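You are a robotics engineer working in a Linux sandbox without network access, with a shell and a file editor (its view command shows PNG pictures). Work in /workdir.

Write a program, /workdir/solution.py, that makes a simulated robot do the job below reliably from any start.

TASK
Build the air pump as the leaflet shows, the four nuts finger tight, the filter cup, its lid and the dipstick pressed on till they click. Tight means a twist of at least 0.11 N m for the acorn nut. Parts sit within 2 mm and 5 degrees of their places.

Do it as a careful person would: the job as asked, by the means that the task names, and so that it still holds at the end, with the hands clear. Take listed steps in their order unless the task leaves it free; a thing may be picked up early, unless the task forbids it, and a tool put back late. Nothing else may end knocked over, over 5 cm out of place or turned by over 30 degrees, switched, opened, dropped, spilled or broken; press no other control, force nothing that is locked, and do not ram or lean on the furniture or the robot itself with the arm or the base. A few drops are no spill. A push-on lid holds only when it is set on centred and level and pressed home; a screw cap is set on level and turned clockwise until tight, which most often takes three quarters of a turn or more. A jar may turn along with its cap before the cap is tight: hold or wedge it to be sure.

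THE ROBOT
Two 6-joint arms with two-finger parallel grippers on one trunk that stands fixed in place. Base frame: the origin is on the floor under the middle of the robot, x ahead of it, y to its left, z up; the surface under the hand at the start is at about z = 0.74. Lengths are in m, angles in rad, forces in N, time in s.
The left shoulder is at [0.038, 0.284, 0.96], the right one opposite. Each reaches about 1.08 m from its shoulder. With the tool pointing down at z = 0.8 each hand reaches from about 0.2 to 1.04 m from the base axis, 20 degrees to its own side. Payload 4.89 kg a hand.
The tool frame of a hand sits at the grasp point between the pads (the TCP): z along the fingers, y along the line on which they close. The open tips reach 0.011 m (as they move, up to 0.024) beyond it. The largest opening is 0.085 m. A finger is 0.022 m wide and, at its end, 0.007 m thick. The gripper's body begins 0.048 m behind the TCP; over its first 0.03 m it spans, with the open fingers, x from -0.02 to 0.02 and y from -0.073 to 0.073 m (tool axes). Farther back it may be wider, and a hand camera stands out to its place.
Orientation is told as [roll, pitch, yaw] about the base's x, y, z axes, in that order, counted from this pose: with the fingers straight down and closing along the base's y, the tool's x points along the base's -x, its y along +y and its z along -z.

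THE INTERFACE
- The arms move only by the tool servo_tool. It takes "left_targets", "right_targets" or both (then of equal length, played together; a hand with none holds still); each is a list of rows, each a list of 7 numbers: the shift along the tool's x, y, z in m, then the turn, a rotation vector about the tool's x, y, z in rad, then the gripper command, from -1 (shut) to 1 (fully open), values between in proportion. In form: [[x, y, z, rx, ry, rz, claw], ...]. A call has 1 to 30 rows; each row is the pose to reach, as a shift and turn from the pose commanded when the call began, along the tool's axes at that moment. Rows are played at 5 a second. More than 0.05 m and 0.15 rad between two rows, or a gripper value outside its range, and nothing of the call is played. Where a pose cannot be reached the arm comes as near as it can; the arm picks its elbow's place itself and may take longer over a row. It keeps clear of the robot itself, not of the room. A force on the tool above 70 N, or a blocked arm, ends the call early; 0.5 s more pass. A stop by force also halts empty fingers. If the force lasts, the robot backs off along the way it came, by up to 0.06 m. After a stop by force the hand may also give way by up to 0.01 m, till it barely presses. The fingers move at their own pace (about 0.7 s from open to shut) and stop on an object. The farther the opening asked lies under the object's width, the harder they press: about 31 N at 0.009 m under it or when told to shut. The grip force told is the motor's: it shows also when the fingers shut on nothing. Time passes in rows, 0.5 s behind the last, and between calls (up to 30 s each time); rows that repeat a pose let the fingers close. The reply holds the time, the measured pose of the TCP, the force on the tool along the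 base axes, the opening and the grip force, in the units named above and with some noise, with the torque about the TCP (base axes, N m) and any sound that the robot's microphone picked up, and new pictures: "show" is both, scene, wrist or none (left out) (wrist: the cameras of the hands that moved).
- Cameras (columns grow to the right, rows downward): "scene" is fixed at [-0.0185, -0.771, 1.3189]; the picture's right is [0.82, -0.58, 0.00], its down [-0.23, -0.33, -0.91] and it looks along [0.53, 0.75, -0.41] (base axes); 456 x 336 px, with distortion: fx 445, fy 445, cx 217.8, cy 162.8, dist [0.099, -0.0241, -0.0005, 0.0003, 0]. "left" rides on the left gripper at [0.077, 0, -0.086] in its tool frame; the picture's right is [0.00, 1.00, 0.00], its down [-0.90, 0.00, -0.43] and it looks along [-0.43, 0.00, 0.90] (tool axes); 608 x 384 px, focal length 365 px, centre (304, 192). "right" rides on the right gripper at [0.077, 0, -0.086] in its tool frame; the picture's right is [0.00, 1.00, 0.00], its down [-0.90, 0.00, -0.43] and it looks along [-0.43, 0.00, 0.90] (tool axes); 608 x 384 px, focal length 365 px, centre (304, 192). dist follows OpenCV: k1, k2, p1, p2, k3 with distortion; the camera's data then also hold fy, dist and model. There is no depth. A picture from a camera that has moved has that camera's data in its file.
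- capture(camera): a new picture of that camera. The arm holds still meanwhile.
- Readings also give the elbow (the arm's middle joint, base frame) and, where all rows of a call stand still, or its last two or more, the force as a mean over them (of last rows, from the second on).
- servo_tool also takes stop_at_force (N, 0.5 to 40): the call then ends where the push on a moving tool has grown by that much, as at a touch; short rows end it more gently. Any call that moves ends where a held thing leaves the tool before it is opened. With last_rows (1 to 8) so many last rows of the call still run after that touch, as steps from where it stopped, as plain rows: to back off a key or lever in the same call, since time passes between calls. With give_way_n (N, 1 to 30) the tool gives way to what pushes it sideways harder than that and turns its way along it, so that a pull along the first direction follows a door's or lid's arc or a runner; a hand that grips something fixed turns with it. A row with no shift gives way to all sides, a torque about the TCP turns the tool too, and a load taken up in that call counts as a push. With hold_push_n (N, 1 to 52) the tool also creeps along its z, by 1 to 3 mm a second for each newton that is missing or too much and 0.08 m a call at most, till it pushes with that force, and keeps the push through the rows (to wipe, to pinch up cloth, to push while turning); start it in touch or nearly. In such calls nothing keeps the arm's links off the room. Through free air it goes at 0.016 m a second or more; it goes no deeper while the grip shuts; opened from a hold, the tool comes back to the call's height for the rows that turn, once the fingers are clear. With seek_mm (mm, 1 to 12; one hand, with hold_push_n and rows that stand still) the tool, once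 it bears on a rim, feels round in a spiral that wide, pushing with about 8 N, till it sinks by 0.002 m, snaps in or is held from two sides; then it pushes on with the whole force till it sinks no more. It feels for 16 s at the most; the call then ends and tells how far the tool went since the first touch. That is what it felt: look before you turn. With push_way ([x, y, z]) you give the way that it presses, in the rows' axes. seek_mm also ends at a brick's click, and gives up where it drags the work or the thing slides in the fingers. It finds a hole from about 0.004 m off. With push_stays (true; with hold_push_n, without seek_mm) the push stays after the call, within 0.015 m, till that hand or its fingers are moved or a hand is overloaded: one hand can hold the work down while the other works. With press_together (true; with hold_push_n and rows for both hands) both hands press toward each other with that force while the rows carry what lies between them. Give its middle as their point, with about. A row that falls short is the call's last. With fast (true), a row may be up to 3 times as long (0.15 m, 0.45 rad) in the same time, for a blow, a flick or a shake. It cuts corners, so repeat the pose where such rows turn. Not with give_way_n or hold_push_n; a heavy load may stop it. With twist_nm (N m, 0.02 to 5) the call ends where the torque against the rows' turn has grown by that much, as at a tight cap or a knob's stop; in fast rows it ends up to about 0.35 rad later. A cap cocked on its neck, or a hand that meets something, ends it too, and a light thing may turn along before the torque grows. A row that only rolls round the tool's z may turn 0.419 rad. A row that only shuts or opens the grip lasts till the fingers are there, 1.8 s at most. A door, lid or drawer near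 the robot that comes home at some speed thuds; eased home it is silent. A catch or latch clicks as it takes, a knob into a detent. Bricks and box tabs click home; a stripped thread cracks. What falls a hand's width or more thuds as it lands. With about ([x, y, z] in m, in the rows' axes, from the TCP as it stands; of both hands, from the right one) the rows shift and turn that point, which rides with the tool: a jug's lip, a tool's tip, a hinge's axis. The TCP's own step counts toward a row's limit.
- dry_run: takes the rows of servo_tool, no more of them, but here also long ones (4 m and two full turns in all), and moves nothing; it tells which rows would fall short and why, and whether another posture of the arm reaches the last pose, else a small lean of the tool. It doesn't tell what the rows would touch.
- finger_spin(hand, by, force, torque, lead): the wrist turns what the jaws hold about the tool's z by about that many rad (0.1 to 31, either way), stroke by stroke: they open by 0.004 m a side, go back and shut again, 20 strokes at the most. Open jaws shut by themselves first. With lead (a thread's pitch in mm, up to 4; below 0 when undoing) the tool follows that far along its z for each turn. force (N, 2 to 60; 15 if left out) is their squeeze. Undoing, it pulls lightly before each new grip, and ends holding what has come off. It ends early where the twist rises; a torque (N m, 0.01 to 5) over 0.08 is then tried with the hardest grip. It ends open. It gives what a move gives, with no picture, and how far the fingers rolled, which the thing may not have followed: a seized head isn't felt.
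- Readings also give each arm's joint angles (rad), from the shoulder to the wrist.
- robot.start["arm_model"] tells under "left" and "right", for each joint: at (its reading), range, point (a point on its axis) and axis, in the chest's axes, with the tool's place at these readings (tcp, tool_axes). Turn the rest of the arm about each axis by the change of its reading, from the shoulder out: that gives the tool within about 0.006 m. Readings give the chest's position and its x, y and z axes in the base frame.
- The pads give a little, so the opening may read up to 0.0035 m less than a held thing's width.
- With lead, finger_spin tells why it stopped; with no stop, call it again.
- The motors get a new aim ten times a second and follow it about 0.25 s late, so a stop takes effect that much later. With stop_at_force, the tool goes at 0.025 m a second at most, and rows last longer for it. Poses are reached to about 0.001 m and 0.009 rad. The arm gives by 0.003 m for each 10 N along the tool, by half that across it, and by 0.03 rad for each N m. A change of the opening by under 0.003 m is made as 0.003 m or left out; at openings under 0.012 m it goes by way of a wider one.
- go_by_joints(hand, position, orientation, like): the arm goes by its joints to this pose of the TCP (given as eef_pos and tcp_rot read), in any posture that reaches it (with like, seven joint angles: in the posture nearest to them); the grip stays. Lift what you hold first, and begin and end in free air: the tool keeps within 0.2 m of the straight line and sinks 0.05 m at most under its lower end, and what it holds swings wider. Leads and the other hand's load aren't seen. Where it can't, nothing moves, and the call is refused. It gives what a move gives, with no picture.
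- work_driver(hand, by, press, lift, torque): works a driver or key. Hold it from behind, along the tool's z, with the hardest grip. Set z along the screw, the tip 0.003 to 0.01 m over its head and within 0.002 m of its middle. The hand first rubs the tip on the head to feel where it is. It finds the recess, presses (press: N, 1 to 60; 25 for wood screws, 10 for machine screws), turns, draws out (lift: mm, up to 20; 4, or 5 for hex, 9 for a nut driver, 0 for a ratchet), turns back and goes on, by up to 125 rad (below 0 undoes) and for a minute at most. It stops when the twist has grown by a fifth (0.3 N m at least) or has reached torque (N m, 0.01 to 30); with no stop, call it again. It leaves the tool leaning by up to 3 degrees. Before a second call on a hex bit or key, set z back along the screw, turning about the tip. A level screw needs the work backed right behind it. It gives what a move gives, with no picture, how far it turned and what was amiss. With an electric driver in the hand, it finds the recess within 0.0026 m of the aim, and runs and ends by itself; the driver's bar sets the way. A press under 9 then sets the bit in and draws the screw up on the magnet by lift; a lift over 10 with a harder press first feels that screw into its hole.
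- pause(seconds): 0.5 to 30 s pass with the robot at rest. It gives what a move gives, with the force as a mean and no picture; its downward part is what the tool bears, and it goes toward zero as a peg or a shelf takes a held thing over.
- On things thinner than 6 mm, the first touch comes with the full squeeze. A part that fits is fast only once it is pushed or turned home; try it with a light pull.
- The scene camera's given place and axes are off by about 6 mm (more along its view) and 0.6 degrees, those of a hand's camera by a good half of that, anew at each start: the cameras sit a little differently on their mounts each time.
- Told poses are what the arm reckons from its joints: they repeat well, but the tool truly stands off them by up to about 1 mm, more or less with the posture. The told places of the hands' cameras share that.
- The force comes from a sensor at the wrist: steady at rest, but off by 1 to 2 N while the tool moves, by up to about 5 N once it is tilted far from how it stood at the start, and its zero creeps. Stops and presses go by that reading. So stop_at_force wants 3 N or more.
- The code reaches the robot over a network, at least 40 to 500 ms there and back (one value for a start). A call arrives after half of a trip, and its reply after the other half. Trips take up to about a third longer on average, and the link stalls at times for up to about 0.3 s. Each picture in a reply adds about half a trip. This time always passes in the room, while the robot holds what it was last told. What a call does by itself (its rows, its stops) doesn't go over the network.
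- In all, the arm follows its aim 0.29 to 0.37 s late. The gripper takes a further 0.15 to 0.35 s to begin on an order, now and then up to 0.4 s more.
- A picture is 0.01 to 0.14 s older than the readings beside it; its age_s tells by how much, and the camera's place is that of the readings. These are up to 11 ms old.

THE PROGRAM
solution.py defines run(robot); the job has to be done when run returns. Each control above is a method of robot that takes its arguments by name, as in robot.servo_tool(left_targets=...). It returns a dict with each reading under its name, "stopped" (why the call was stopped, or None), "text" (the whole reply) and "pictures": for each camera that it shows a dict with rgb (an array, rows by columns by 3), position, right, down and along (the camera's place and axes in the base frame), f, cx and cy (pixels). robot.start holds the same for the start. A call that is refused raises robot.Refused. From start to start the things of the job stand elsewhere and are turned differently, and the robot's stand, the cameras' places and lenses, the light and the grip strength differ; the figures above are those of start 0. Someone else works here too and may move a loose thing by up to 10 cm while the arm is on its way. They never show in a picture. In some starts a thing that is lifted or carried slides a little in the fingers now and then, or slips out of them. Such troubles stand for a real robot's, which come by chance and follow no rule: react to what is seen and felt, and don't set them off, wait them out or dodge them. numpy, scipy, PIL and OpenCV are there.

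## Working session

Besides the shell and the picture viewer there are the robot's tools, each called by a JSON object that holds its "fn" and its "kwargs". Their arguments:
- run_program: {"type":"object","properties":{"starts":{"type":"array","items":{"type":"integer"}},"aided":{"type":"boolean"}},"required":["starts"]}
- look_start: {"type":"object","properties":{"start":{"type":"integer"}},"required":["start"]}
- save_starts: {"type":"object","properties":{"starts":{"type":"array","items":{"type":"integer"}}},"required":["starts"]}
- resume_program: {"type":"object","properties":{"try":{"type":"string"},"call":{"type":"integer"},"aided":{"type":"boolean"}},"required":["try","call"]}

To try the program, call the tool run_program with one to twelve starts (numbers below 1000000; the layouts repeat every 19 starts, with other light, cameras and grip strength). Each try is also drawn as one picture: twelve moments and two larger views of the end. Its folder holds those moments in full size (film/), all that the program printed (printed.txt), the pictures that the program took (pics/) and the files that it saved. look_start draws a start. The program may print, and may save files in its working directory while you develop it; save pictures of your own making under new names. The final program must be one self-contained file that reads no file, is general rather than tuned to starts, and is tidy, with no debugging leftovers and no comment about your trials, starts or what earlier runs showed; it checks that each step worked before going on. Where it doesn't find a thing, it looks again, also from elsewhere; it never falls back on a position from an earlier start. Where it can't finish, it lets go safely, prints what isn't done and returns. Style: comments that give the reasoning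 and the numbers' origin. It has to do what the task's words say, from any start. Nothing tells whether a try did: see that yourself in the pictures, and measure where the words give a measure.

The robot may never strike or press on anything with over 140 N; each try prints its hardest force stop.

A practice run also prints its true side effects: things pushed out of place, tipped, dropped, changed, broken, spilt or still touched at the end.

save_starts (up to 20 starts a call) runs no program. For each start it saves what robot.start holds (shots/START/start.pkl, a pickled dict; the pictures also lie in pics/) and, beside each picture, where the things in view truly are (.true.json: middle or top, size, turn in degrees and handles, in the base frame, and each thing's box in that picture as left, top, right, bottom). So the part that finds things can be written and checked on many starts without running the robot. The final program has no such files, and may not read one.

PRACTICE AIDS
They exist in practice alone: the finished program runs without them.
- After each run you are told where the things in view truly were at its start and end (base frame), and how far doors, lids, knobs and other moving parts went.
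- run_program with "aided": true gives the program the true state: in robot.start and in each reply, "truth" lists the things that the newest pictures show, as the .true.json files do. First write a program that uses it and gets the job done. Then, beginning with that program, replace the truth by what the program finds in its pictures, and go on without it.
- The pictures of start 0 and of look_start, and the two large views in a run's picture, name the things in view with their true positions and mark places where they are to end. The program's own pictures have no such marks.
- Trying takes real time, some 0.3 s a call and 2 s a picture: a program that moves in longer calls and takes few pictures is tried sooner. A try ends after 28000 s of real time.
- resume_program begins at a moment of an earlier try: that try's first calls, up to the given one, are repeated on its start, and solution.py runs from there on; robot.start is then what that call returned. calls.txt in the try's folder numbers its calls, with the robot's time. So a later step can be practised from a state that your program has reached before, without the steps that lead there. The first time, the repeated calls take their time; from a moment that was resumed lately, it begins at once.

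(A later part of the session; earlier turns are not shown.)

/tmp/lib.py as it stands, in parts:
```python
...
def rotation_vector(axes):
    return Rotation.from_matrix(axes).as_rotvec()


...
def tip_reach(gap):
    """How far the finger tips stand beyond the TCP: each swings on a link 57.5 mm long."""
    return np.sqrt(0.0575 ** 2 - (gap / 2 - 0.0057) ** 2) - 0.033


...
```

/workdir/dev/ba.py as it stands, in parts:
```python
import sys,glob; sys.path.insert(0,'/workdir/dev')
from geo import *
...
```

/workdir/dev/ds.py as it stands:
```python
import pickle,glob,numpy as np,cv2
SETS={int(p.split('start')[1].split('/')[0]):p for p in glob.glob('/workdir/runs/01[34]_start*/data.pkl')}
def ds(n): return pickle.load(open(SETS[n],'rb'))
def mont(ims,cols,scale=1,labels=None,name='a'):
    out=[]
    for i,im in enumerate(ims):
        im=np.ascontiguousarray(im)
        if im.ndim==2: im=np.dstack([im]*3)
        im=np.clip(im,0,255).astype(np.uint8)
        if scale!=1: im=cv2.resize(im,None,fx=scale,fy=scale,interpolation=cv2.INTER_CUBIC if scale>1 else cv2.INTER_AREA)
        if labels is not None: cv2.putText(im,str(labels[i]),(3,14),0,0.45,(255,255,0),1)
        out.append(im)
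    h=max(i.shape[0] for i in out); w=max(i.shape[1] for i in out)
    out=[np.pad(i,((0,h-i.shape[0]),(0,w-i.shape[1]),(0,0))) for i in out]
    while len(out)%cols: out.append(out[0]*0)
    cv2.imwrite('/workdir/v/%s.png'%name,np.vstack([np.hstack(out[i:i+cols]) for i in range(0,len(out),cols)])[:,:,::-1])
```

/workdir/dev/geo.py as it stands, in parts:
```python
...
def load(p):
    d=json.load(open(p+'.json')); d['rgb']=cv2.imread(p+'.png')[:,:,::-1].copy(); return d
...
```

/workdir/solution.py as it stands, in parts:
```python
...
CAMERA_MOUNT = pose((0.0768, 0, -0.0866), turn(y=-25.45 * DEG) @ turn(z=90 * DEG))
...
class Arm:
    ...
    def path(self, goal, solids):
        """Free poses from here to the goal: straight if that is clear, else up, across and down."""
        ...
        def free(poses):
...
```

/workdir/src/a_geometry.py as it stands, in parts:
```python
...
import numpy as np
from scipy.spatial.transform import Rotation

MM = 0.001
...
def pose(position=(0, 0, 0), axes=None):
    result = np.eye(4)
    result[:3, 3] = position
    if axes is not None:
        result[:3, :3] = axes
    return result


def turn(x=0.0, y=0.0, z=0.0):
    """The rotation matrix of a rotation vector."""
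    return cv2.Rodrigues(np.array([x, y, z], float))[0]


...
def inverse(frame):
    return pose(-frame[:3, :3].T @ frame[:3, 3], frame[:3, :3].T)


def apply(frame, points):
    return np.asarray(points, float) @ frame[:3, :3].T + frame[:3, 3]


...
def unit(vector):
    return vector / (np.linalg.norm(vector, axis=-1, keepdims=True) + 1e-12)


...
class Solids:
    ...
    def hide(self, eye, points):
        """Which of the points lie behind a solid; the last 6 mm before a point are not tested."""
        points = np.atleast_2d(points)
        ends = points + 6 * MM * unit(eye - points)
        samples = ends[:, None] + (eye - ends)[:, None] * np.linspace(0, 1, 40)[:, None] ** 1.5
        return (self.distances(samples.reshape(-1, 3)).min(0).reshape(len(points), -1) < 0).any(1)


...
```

View /workdir/v/a.png

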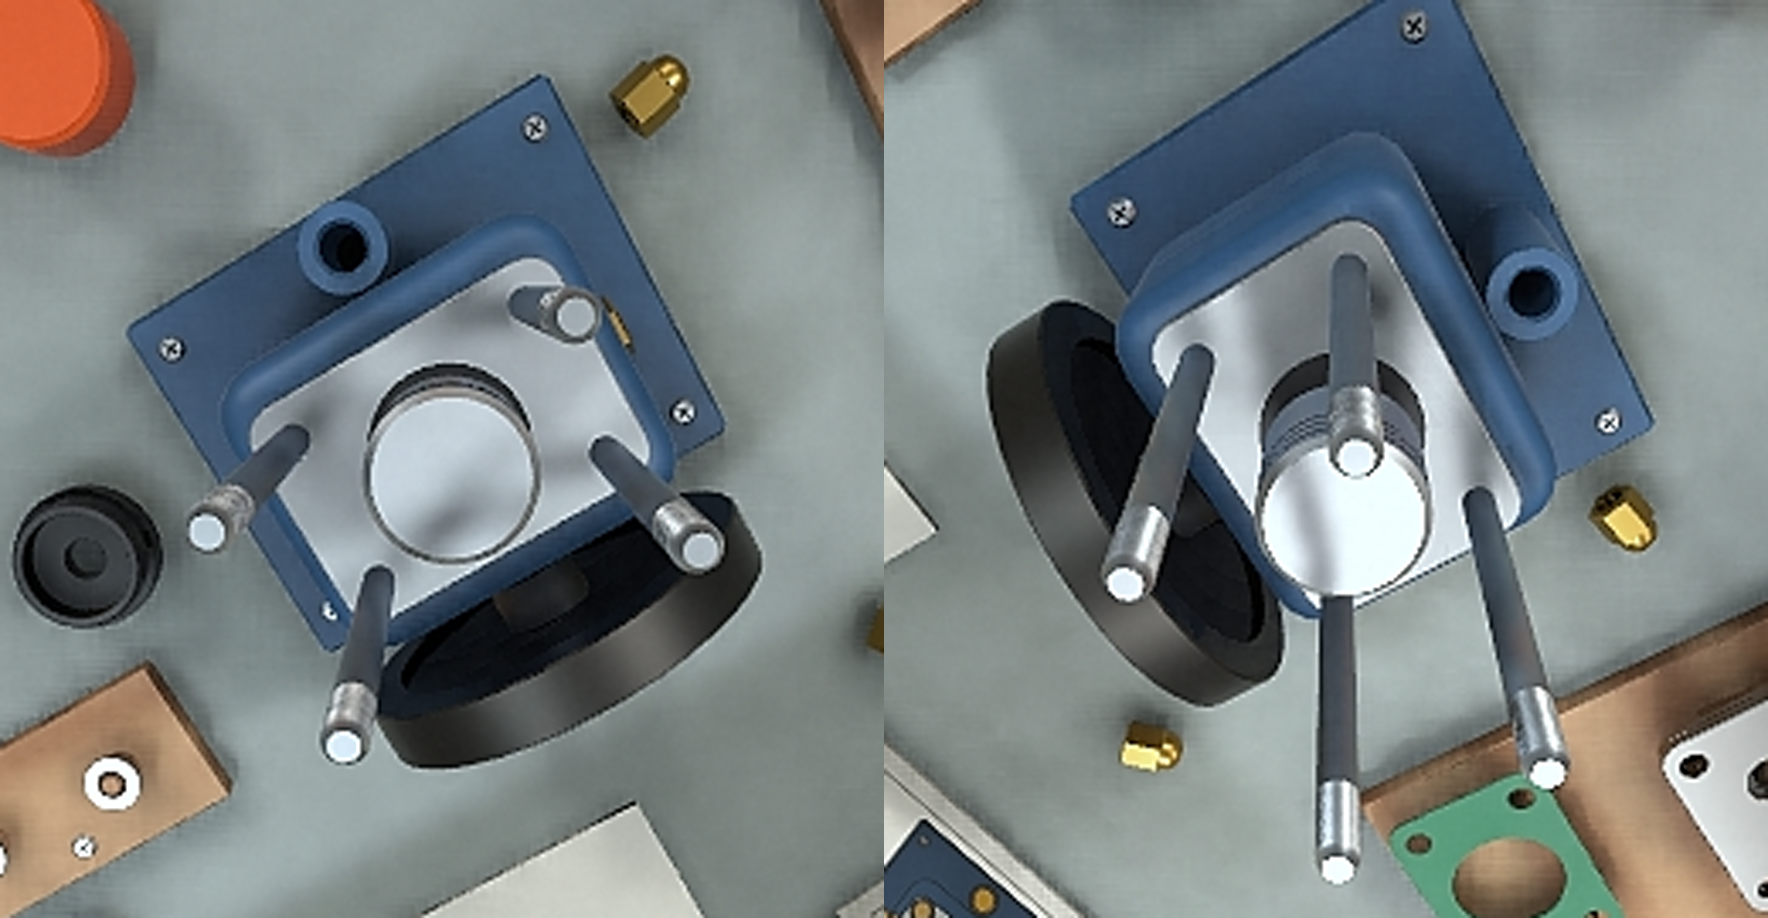

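```bash
cd /workdir && cat > src/c_vision.py <<'E'
# ---------------------------------------------------------------------------------------------
# Seeing. Things are measured by fitting the edges of their shapes to the edges in pictures.
# ---------------------------------------------------------------------------------------------
def ring(diameter, z, x=0.0, y=0.0, corners=24):
    """A level circle, or a regular polygon; in mm like all outlines."""
    angles = np.arange(corners) * 2 * np.pi / corners
    return np.c_[x + diameter / 2 * np.cos(angles), y + diameter / 2 * np.sin(angles), np.full(corners, z)]


def slab(width, length, rounding, z, x=0.0, y=0.0):
    """A level rectangle with rounded corners."""
    points = []
    for quarter, (right, ahead) in enumerate([(1, 1), (-1, 1), (-1, -1), (1, -1)]):
        for angle in (quarter + np.linspace(0, 1, 4)) * np.pi / 2:
            points.append((x + right * (width / 2 - rounding) + rounding * np.cos(angle),
                           y + ahead * (length / 2 - rounding) + rounding * np.sin(angle), z))
    return np.array(points)


def prism(outline, top):
    return np.vstack([outline, np.c_[outline[:, :2], np.full(len(outline), top)]])


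def lathe(*steps, x=0.0, y=0.0):
    """A round body from pairs of diameter and height."""
    return np.vstack([ring(diameter, z, x, y) for diameter, z in steps])


class Shape:
    """Convex bodies, whose outlines show, and rims drawn on them; `screens` only hide."""

    def __init__(self, bodies, rims=(), screens=()):
        self.bodies = [np.array(body, float) * MM for body in bodies]
        self.rims = [np.array(rim, float) * MM for rim in rims]
        self.planes = [np.unique(ConvexHull(body).equations.round(6), axis=0)
                       for body in self.bodies + [np.array(body, float) * MM for body in screens]]
        self.corners = np.vstack(self.bodies + self.rims)

    def hides(self, eye, points, margin=0.25 * MM):
        """Which points lie behind or in a body that is shrunk by `margin`; all in the shape's frame."""
        hidden = np.zeros(len(points), bool)
        for planes in self.planes:
            start = points @ planes[:, :3].T + planes[:, 3] + margin
            rate = planes[:, :3] @ eye + planes[:, 3] + margin - start
            crossing = -start / np.where(np.abs(rate) < 1e-9, 1e-9, rate)
            enter = np.where(rate < -1e-9, crossing, 0).max(1, initial=0)
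            leave = np.where(rate > -1e-9, crossing, 1).min(1, initial=1)
            hidden |= enter < leave
        return hidden

    def edges(self, view, frame, spacing=2.0):
        """Points on the edges that face the camera, `spacing` pixels apart, and their directions."""
        loops = list(self.rims)
        for body in self.bodies:
            pixels = view.pixels(apply(frame, body)).astype(np.float32)
            loops.append(body[cv2.convexHull(pixels, returnPoints=False)[:, 0]])
        points, directions = [], []
        for loop in loops:
            loop = np.vstack([loop, loop[:1]])
            run = np.r_[0, np.cumsum(np.linalg.norm(np.diff(view.pixels(apply(frame, loop)), axis=0), axis=1))]
            count = int(np.clip(run[-1] / spacing, 6, 300))
            place = np.interp((np.arange(count) + 0.5) / count * run[-1], run, np.arange(len(loop)))
            side = np.minimum(place.astype(int), len(loop) - 2)
            directions.append(loop[side + 1] - loop[side])
            points.append(loop[side] + (place - side)[:, None] * directions[-1])
        points, directions = np.vstack(points), unit(np.vstack(directions))
        shown = ~self.hides(apply(inverse(frame), view.eye), points)
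        return apply(frame, points[shown]), directions[shown] @ frame[:3, :3].T


def sample(image, pixels):
    """The image's values at fractional pixels, an array of any shape that ends in (column, row)."""
    grid = pixels.astype(np.float32).reshape(len(pixels), -1, 2)
    values = cv2.remap(image, grid, None, cv2.INTER_LINEAR, borderMode=cv2.BORDER_REPLICATE)
    return values.reshape(pixels.shape[:-1] + image.shape[2:])


class View:
    """A hand camera's picture, and the tool pose and the opening at which it was taken."""

    def __init__(self, picture, position, gap, mount):
        # The camera's axes are told more steadily than the tool's angles, so they give the turn.
        left, _, right = np.linalg.svd(np.c_[picture["right"], picture["down"], picture["along"]])
        self.tool = pose(position, left @ right @ CAMERA_MOUNT[:3, :3].T)
        self.gap = gap
        self.remount(mount)
        self.focal = picture["f"]
        self.centre = np.array([picture["cx"], picture["cy"]]) - 0.5      # pixels count from their middles
        self.rgb = cv2.GaussianBlur(picture["rgb"].astype(np.float32), (0, 0), 0.7)
        self.slope = [cv2.Scharr(self.rgb, cv2.CV_32F, dx, 1 - dx, scale=1 / 32) for dx in (1, 0)]
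        # Most of a picture is plain, so the median slope is the grain; an edge has to stand out of it.
        self.faint = 2.0 + 2 * float(np.median(np.linalg.norm(self.slope[0][::3, ::3], axis=2)))
        self.free = np.ones(self.rgb.shape[:2], np.float32)
        self.free[:3] = self.free[-3:] = self.free[:, :3] = self.free[:, -3:] = 0

    def remount(self, mount):
        self.camera = self.tool @ mount
        self.eye = self.camera[:3, 3]

    def pixels(self, points):
        local = (np.asarray(points) - self.eye) @ self.camera[:3, :3]
        return self.centre + self.focal * local[..., :2] / np.maximum(local[..., 2:], 0.005)

    def on_level(self, pixels, height):
        """Where the rays through these pixels meet a level plane."""
        flat = (np.asarray(pixels, float) - self.centre) / self.focal
        rays = np.concatenate([flat, np.ones(flat.shape[:-1] + (1,))], -1) @ self.camera[:3, :3].T
        return self.eye + rays * (height - self.eye[2]) / np.minimum(rays[..., 2:], -0.05)

    def match(self, shape, frame, spread, spacing=2.0):
        """Pairs the shape's edges with the picture's, searching about twice `spread` pixels each way.

        Gives the points; how many pixels each moves across its edge per m; how many pixels off
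        the picture's edge lies; and how distinct that edge is, from 0 to 1.
        """
        points, directions = shape.edges(self, frame, spacing)
        pixels = self.pixels(points)
        shown = sample(self.free, pixels) > 0.5 if len(points) else np.zeros(0, bool)
        points, directions, pixels = points[shown], directions[shown], pixels[shown]
        if not len(points):
            return points, points, np.zeros(0), np.zeros(0)
        along = unit(self.pixels(points + 0.1 * MM * directions) - pixels)
        normal = along[:, ::-1] * (1, -1)
        reach = int(2 * spread + 2)
        offsets = np.arange(-reach, reach + 1)
        grid = pixels[:, None] + offsets[:, None] * normal[:, None]
        dx, dy = (sample(slope, grid) for slope in self.slope)
        power = ((dx * normal[:, 0, None, None] + dy * normal[:, 1, None, None]) ** 2).sum(2)
        # An edge that runs another way than the shape's counts for less.
        strength = np.sqrt(power) * power / ((dx ** 2 + dy ** 2).sum(2) + 1e-6)
        before, here, after = strength[:, :-2], strength[:, 1:-1], strength[:, 2:]
        peak = offsets[1:-1] + np.clip(0.5 * (after - before) / np.maximum(2 * here - before - after, 1e-6), -0.5, 0.5)
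        distinct = np.where((here >= before) & (here >= after), here ** 2 / (here ** 2 + self.faint ** 2), 0)
        distinct *= sample(self.free, grid)[:, 1:-1]
        best = np.argmax(distinct * here ** 0.3 * np.exp(-0.5 * (peak / spread) ** 2), 1)
        index = np.arange(len(points)), best
        depth = (points - self.eye) @ self.camera[:3, 2]
        local = np.c_[normal * self.focal, -((pixels - self.centre) * normal).sum(1)] / depth[:, None]
        return points, local @ self.camera[:3, :3].T, peak[index], distinct[index]

    def support(self, shape, frame):
        """The share of the shape's edges that the picture shows within a pixel, and their count."""
        _, _, off, distinct = self.match(shape, frame, 1.0)
        return float((distinct * np.exp(-0.5 * off ** 2)).sum() / max(len(off), 1)), len(off)


def twist_rows(points, slopes, pivot):
    """How the edges move in the picture per shift and per turn about `pivot`."""
    return np.c_[slopes, np.cross(points - pivot, slopes)]


def weigh(off, distinct, spread):
    """Edges that lie far off are likely other edges, and count for little."""
    return distinct / (1 + (off / (0.7 * spread)) ** 2) ** 2


def fit(shape, frame, views, play, spreads=(3, 2, 1.5, 1, 1), spacing=2.0):
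    """Moves a pose till the shape's edges lie on the pictures' edges.

    `play` tells by how much it may be off, along and about the base's x, y and z; 0 holds it.
    """
    play, moved = np.array(play, float), np.zeros(6)
    for spread in spreads:
        normal, pull = np.eye(6), -moved
        for view in views:
            points, slopes, off, distinct = view.match(shape, frame, spread, spacing)
            rows = twist_rows(points, slopes, frame[:3, 3]) * play
            weighted = rows.T * weigh(off, distinct, spread)
            normal, pull = normal + weighted @ rows, pull + weighted @ off
        step = np.linalg.solve(normal, pull)
        moved += step
        frame = pose(frame[:3, 3] + (step * play)[:3], turn(*(step * play)[3:]) @ frame[:3, :3])
    return frame
E
cat > dev/build.py <<'E'
import glob,sys
def source(extra=()):
    parts=[open(p).read().strip('\n') for p in sorted(glob.glob('/workdir/src/*.py'))+list(extra)]
    return '\n\n\n'.join(parts)+'\n'
if __name__=='__main__':
    open('/workdir/solution.py','w').write(source(['/workdir/dev/'+a+'.py' for a in sys.argv[1:]]))
E
cat > dev/env.py <<'E'
import sys,glob,time,pickle; sys.path.insert(0,'/workdir/dev')
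from ds import *
for _p in sorted(glob.glob('/workdir/src/*.py')): exec(compile(open(_p).read(),_p,'exec'))
np.set_printoptions(precision=2,suppress=True,linewidth=160)
def overlay(view,items,scale=3,box=None,raw=None):
    im=np.clip(view.rgb if raw is None else raw,0,255).astype(np.uint8)
    px=[view.pixels(s.edges(view,f,2.5)[0]) for s,f in items]
    if box is None:
        a=np.vstack(px); lo=np.maximum(a.min(0)-10,0).astype(int); hi=np.minimum(a.max(0)+10,(608,384)).astype(int)
    elif box=='all': lo,hi=np.array([0,0]),np.array([608,384])
    else:
        c=np.vstack(px).mean(0); lo=np.clip(c-box/2,0,(608-box,384-box)).astype(int); hi=lo+box
    im=cv2.resize(im[lo[1]:hi[1],lo[0]:hi[0]],None,fx=scale,fy=scale,interpolation=cv2.INTER_CUBIC)
    for p in px:
        for u,v in (p-lo+0.5)*scale-0.5: cv2.circle(im,(int(round(u*8)),int(round(v*8))),8,(255,0,255),-1,cv2.LINE_AA,3)
    return im
E
sed -i 's/^from scipy.spatial.transform import Rotation/from scipy.spatial import ConvexHull\nfrom scipy.spatial.transform import Rotation/' src/a_geometry.py
cat > dev/pumpfit.py <<'E'
from env import *
par=dict(bx0=-68,bx1=45,by=70,bz=6,dx=29,dy=41,dr=8,dz=85,pd=35,ptd=32,pz=133.7,sx=19.7,sy=31,sd=8,std=5.5,sz=196,tx=-53,td=20,tb=12,tz=61.6,
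  fx0=52,fx1=68,fd=100,fz=55,scx0=-57,scx1=34,scy=60,scd=6.5,scz=8)
def pump(p):
    g=type('g',(),p)
    base=prism(slab(g.bx1-g.bx0,2*g.by,1,0,(g.bx0+g.bx1)/2),g.bz)
    studs=[lathe((g.sd,g.dz),(g.sd,g.sz-1.3),(g.std,g.sz),x=a*g.sx,y=b*g.sy) for a in(1,-1) for b in (1,-1)]
    tips=[ring(g.std,g.sz,a*g.sx,b*g.sy) for a in(1,-1) for b in (1,-1)]
    fly=lathe((g.fd,g.fx0),(g.fd,g.fx1))[:,[2,1,0]]+(0,0,g.fz)
    rims=tips+[slab(2*g.dx,2*g.dy,g.dr,g.dz),ring(g.ptd,g.pz),ring(g.tb,g.tz,g.tx),ring(g.td,g.tz,g.tx)]+[ring(g.scd,g.scz,x,y) for x in (g.scx0,g.scx1) for y in (g.scy,-g.scy)]
    screens=[np.vstack([slab(76,100,14,6),slab(76,100,14,76),slab(64,88,10,g.dz-0.5)]),lathe((g.pd,100),(g.pd,g.pz-.3)),lathe((g.td,0),(g.td,g.tz),x=g.tx)]
    return Shape([base,fly]+studs,rims,screens)
def calib(shape,frame,views,mount,play=(.01,.01,.01,0,0,.01),spreads=(6,4,3,2,1.5,1,1)):
    play=np.r_[play,[.004]*3,[.008]*3]; moved=np.zeros(12)
    for spread in spreads:
        N,b=np.eye(12),-moved
        for v in views:
            v.remount(mount); P,S,off,dis=v.match(shape,frame,spread)
            C=twist_rows(P,S,v.eye); R=v.camera[:3,:3]
            J=np.c_[twist_rows(P,S,frame[:3,3]),-C[:,:3]@R,-C[:,3:]@R]*play; W=J.T*weigh(off,dis,spread)
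            N=N+W@J; b=b+W@off
        s=np.linalg.solve(N,b); moved+=s; s=s*play
        frame=pose(frame[:3,3]+s[:3],turn(*s[3:6])@frame[:3,:3]); mount=mount@pose(s[6:9],turn(*s[9:]))
    for v in views: v.remount(mount)
    return frame,mount
def mk(d,told=False):
    v=View(d['pic'],d['tool'][:3,3],d['gap'],CAMERA_MOUNT)
    if told: v.tool[:3,3]=d['pic']['position']-v.tool[:3,:3]@CAMERA_MOUNT[:3,3]; v.remount(CAMERA_MOUNT)
    v.raw=d['pic']['rgb']; return v
if __name__=='__main__':
    S=pump(par); D=ds(5); vs=[mk(d) for d in D['data'] if d['tag']=='pump' and d['hand']=='left']
    t=time.time(); f,m=calib(S,pose(D['origin']),vs,CAMERA_MOUNT); print(time.time()-t)
    print((f[:3,3]-D['origin'])/MM,(inverse(CAMERA_MOUNT)@m)[:3,3]/MM,[v.support(S,f) for v in vs])
    mont([overlay(v,[(S,f)],3.4,270,v.raw) for v in vs[:2]],2)
E
cd dev && python3 pumpfit.py
```

```text
0.6239883899688721
[ 0.06 -0.02  0.13] [-0.62  4.32  9.61] [(0.6086978591279193, 871), (0.6533849171894891, 949), (0.717257795150044, 1001), (0.6569401434588331, 919)]
```

View /workdir/v/a.png

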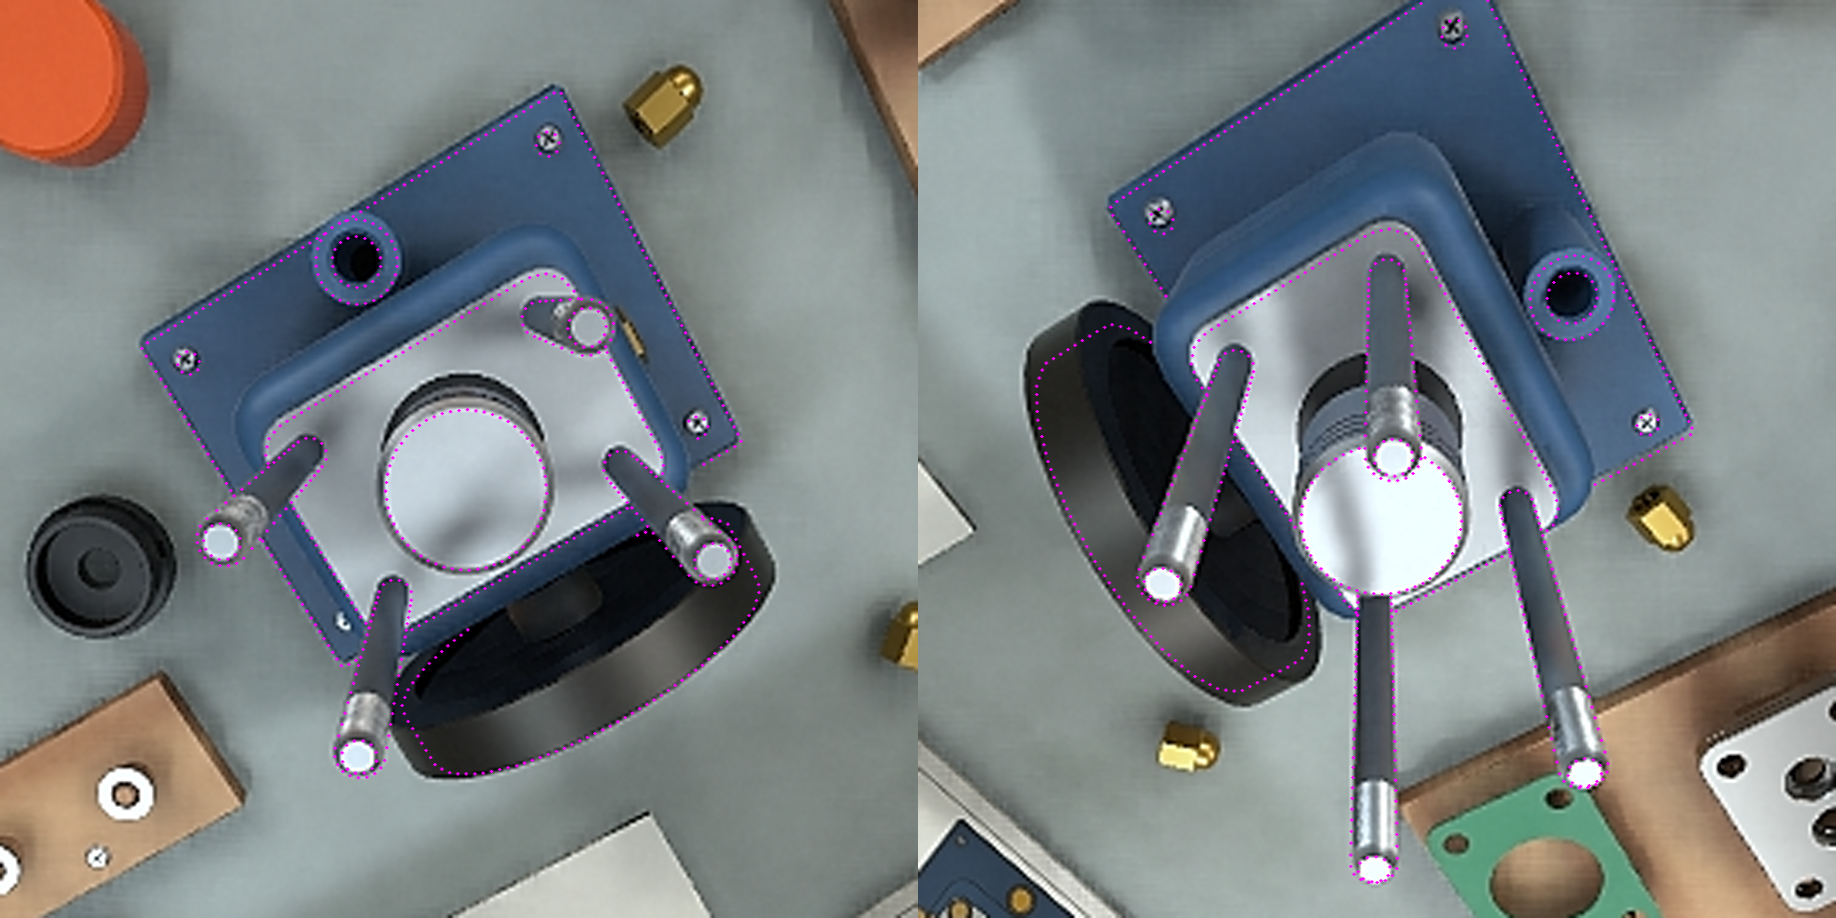

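```bash
cd /workdir/dev && cat >> env.py <<'E'
def score(shape,sights,sig=1.0):
    a=b=0
    for v,f in sights:
        _,_,off,dis=v.match(shape,f,max(sig,1.0),3.0); a+=(dis*np.exp(-.5*(off/sig)**2)).sum(); b+=len(off)
    return a/b
def tune(build,par,sights,step,sig,keys=None):
    for k in keys or list(par):
        s=lambda d: score(build({**par,k:par[k]+d}),sights,sig)
        a,b,c=s(-step),s(0),s(step)
        d=np.clip(0.5*(c-a)/max(2*b-a-c,1e-9),-1.5,1.5)*step
        par[k]=round(par[k]+d,2)
    return par
E
cat > t1.py <<'E'
from pumpfit import *
par.update(fd=108,fx1=69)
G=[]
for n in SETS:
    D=ds(n)
    for h in ('left','right'):
        vs=[mk(d) for d in D['data'] if d['tag']=='pump' and d['hand']==h]
        if len(vs)>=3: G.append([n,h,D['origin'],vs,pose(D['origin']),CAMERA_MOUNT])
for it,(step,sig) in enumerate([(2,2.5),(1,1.5),(.5,1),(.3,.8),(.3,.7)]):
    S=pump(par)
    for g in G: g[4],g[5]=calib(S,g[4],g[3],g[5],spreads=(6,4,3,2,1.5,1,1) if it==0 else (1.5,1,1))
    sights=[(v,g[4]) for g in G for v in g[3][it%2::2]]
    tune(pump,par,sights,step,sig,None if it else ['fx0','fx1','fd','fz','dx','dy'])
    print(par,score(pump(par),sights),flush=True)
for g in G:
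    e=inverse(CAMERA_MOUNT)@g[5]
    print(g[0],g[1],(g[4][:3,3]-g[2])/MM,rotation_vector(g[4][:3,:3])[2]*1e3,e[:3,3]/MM,rotation_vector(e[:3,:3])*1e3,[round(v.support(S,g[4])[0],2) for v in g[3]])
pickle.dump(par,open('pumppar.pkl','wb'))
E
time python3 t1.py
```

```text
{'bx0': -68, 'bx1': 45, 'by': 70, 'bz': 6, 'dx': np.float64(29.03), 'dy': np.float64(41.14), 'dr': 8, 'dz': 85, 'pd': 35, 'ptd': 32, 'pz': 133.7, 'sx': 19.7, 'sy': 31, 'sd': 8, 'std': 5.5, 'sz': 196, 'tx': -53, 'td': 20, 'tb': 12, 'tz': 61.6, 'fx0': np.float64(49.78), 'fx1': np.float64(66.0), 'fd': np.float64(111.0), 'fz': np.float64(57.88), 'scx0': -57, 'scx1': 34, 'scy': 60, 'scd': 6.5, 'scz': 8} 0.6979331404875317
{'bx0': np.float64(-68.04), 'bx1': np.float64(46.5), 'by': np.float64(70.13), 'bz': np.float64(6.03), 'dx': np.float64(29.12), 'dy': np.float64(41.15), 'dr': np.float64(7.77), 'dz': np.float64(84.75), 'pd': np.float64(35.81), 'ptd': np.float64(32.31), 'pz': np.float64(135.2), 'sx': np.float64(19.63), 'sy': np.float64(31.08), 'sd': np.float64(7.65), 'std': np.float64(5.13), 'sz': np.float64(195.68), 'tx': np.float64(-52.45), 'td': np.float64(21.5), 'tb': np.float64(11.82), 'tz': np.float64(61.53), 'fx0': np.float64(51.28), 'fx1': np.float64(65.8), 'fd': np.float64(110.19), 'fz': np.float64(58.17), 'scx0': np.float64(-55.8), 'scx1': np.float64(34.15), 'scy': np.float64(60.62), 'scd': np.float64(6.48), 'scz': np.float64(8.46)} 0.7679885646297323
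{'bx0': np.float64(-68.18), 'bx1': np.float64(45.75), 'by': np.float64(70.12), 'bz': np.float64(6.23), 'dx': np.float64(29.06), 'dy': np.float64(41.15), 'dr': np.float64(7.64), 'dz': np.float64(84.46), 'pd': np.float64(36.56), 'ptd': np.float64(31.93), 'pz': np.float64(134.99), 'sx': np.float64(19.58), 'sy': np.float64(31.12), 'sd': np.float64(7.64), 'std': np.float64(5.2), 'sz': np.float64(195.52), 'tx': np.float64(-52.25), 'td': np.float64(21.78), 'tb': np.float64(11.84), 'tz': np.float64(61.3), 'fx0': np.float64(50.55), 'fx1': np.float64(65.9), 'fd': np.float64(109.6), 'fz': np.float64(58.39), 'scx0': np.float64(-56.2), 'scx1': np.float64(34.24), 'scy': np.float64(60.51), 'scd': np.float64(6.58), 'scz': np.float64(8.48)} 0.8059015746837024
{'bx0': np.float64(-68.1), 'bx1': np.float64(45.8), 'by': np.float64(70.14), 'bz': np.float64(6.31), 'dx': np.float64(29.05), 'dy': np.float64(41.16), 'dr': np.float64(7.9), 'dz': np.float64(84.46), 'pd': np.float64(37.01), 'ptd': np.float64(32.07), 'pz': np.float64(135.06), 'sx': np.float64(19.57), 'sy': np.float64(31.11), 'sd': np.float64(7.72), 'std': np.float64(5.1), 'sz': np.float64(195.47), 'tx': np.float64(-52.26), 'td': np.float64(21.91), 'tb': np.float64(11.89), 'tz': np.float64(61.17), 'fx0': np.float64(50.82), 'fx1': np.float64(65.86), 'fd': np.float64(109.42), 'fz': np.float64(58.19), 'scx0': np.float64(-56.23), 'scx1': np.float64(34.13), 'scy': np.float64(60.47), 'scd': np.float64(6.57), 'scz': np.float64(8.74)} 0.8103907609568434
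{'bx0': np.float64(-68.17), 'bx1': np.float64(45.91), 'by': np.float64(70.07), 'bz': np.float64(6.32), 'dx': np.float64(29.06), 'dy': np.float64(41.14), 'dr': np.float64(7.84), 'dz': np.float64(84.51), 'pd': np.float64(36.56), 'ptd': np.float64(31.9), 'pz': np.float64(134.76), 'sx': np.float64(19.56), 'sy': np.float64(31.09), 'sd': np.float64(7.69), 'std': np.float64(5.2), 'sz': np.float64(195.42), 'tx': np.float64(-52.26), 'td': np.float64(21.78), 'tb': np.float64(11.85), 'tz': np.float64(61.21), 'fx0': np.float64(50.62), 'fx1': np.float64(65.93), 'fd': np.float64(109.38), 'fz': np.float64(58.1), 'scx0': np.float64(-56.17), 'scx1': np.float64(34.15), 'scy': np.float64(60.45), 'scd': np.float64(6.52), 'scz': np.float64(8.65)} 0.8257606173408256
6 left [-0.56 -0.2  -0.86] -0.3846357858184511 [ 0.42 -3.76  2.91] [0.29 2.3  1.47] [0.84, 0.84, 0.84, 0.84]
6 right [-0.36 -0.32  1.64] -17.176075873775485 [ 4.19 -1.74  2.12] [-4.11 -7.07 12.55] [0.88, 0.86, 0.86, 0.86]
5 left [ 0.03 -0.02  0.46] 6.106614478734195 [-1.87  2.29 10.61] [-2.91  8.64 -3.52] [0.9, 0.92, 0.85, 0.9]
5 right [-0.17 -0.09  0.78] -0.4868595182952407 [ 1.55  1.72 -4.76] [-6.   -0.18 -5.44] [0.87, 0.85, 0.86, 0.86]
1 left [ 0.08 -0.02  1.17] 3.4925168574476713 [ 1.45 -3.55  1.94] [-1.6  -0.04  9.49] [0.87, 0.78, 0.85, 0.8]
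1 right [-0.54  0.2   0.26] -5.709721513774401 [3.63 0.75 1.87] [-2.64 -2.02  7.75] [0.87, 0.87, 0.87, 0.84]
17 left [0.54 0.35 0.77] -0.25065069909135146 [ 0.43  3.35 -0.46] [-8.67  1.57  2.34] [0.82, 0.85, 0.83, 0.82]
17 right [-0.36  0.19 -0.59] 10.281024182268668 [ 0.37  3.91 -2.15] [ 8.77  1.36 -3.91] [0.86, 0.87, 0.88, 0.85]
8 left [-0.16  0.26  1.04] -0.3151426336557894 [ 0.86  4.35 -6.3 ] [17.31 -1.78 -0.25] [0.27, 0.39, 0.34, 0.34]
8 right [ 0.39  0.05 -0.67] 1.8882786070089497 [-0.09 -0.41  0.41] [-7.33  3.34 -5.63] [0.79, 0.8, 0.82, 0.79]
3 left [-0.08 -0.52  0.5 ] 3.8929247657227153 [ 2.95 -1.45 -3.36] [ 5.27  0.49 -2.53] [0.85, 0.85, 0.8, 0.84]
3 right [ 0.44 -0.21  1.99] 8.479696606526284 [-0.48 -0.4  -2.84] [-3.59  7.29 -3.32] [0.86, 0.87, 0.88, 0.86]
12 left [0.6  0.23 1.11] 6.7270248029017665 [ 1.75 -0.55 -8.  ] [-5.25  2.15 -4.1 ] [0.89, 0.87, 0.83, 0.87]
12 right [0.34 0.3  0.29] 0.6690379551539355 [0.91 0.37 2.71] [-1.5  -3.12 -3.07] [0.88, 0.85, 0.84, 0.88]
11 left [ 0.32 -0.45  1.06] 3.5230175878384244 [ 1.67 -0.72  8.08] [-6.07  2.46 -0.63] [0.87, 0.81, 0.84, 0.79]
11 right [-0.09 -0.18  0.51] -10.456771995882335 [ 5.14  2.34 -5.3 ] [-2.98 -6.24 14.34] [0.87, 0.88, 0.88, 0.88]
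real	1m58.927s
user	1m57.949s
sys	0m1.045s
```

```bash
cd /workdir/dev && cat > t2.py <<'E'
from pumpfit import *
par=pickle.load(open('pumppar.pkl','rb')); S=pump(par)
def fingers(gap):
    g,t=gap/MM/2,tip_reach(gap)/MM
    b=np.array([(x,y,z) for x in(-11,11) for y in (g,g+7.4) for z in (t-37.5,t)])
    return Shape([b,b*(1,-1,1)])
ims=[]
for n,h in ((8,'left'),(5,'right')):
    D=ds(n); vs=[mk(d) for d in D['data'] if d['tag']=='pump' and d['hand']==h]
    f,m=calib(S,pose(D['origin']),vs,CAMERA_MOUNT,play=(.01,.01,.01,0,0,0))
    ims.append(overlay(vs[0],[(S,f),(fingers(vs[0].gap),vs[0].tool)],2.8,'all',vs[0].raw)[(0 if n==8 else 650):])
cv2.imwrite('../v/a.png',np.vstack(ims)[:,:,::-1])
E
python3 t2.py
```

```text
(no output)
```

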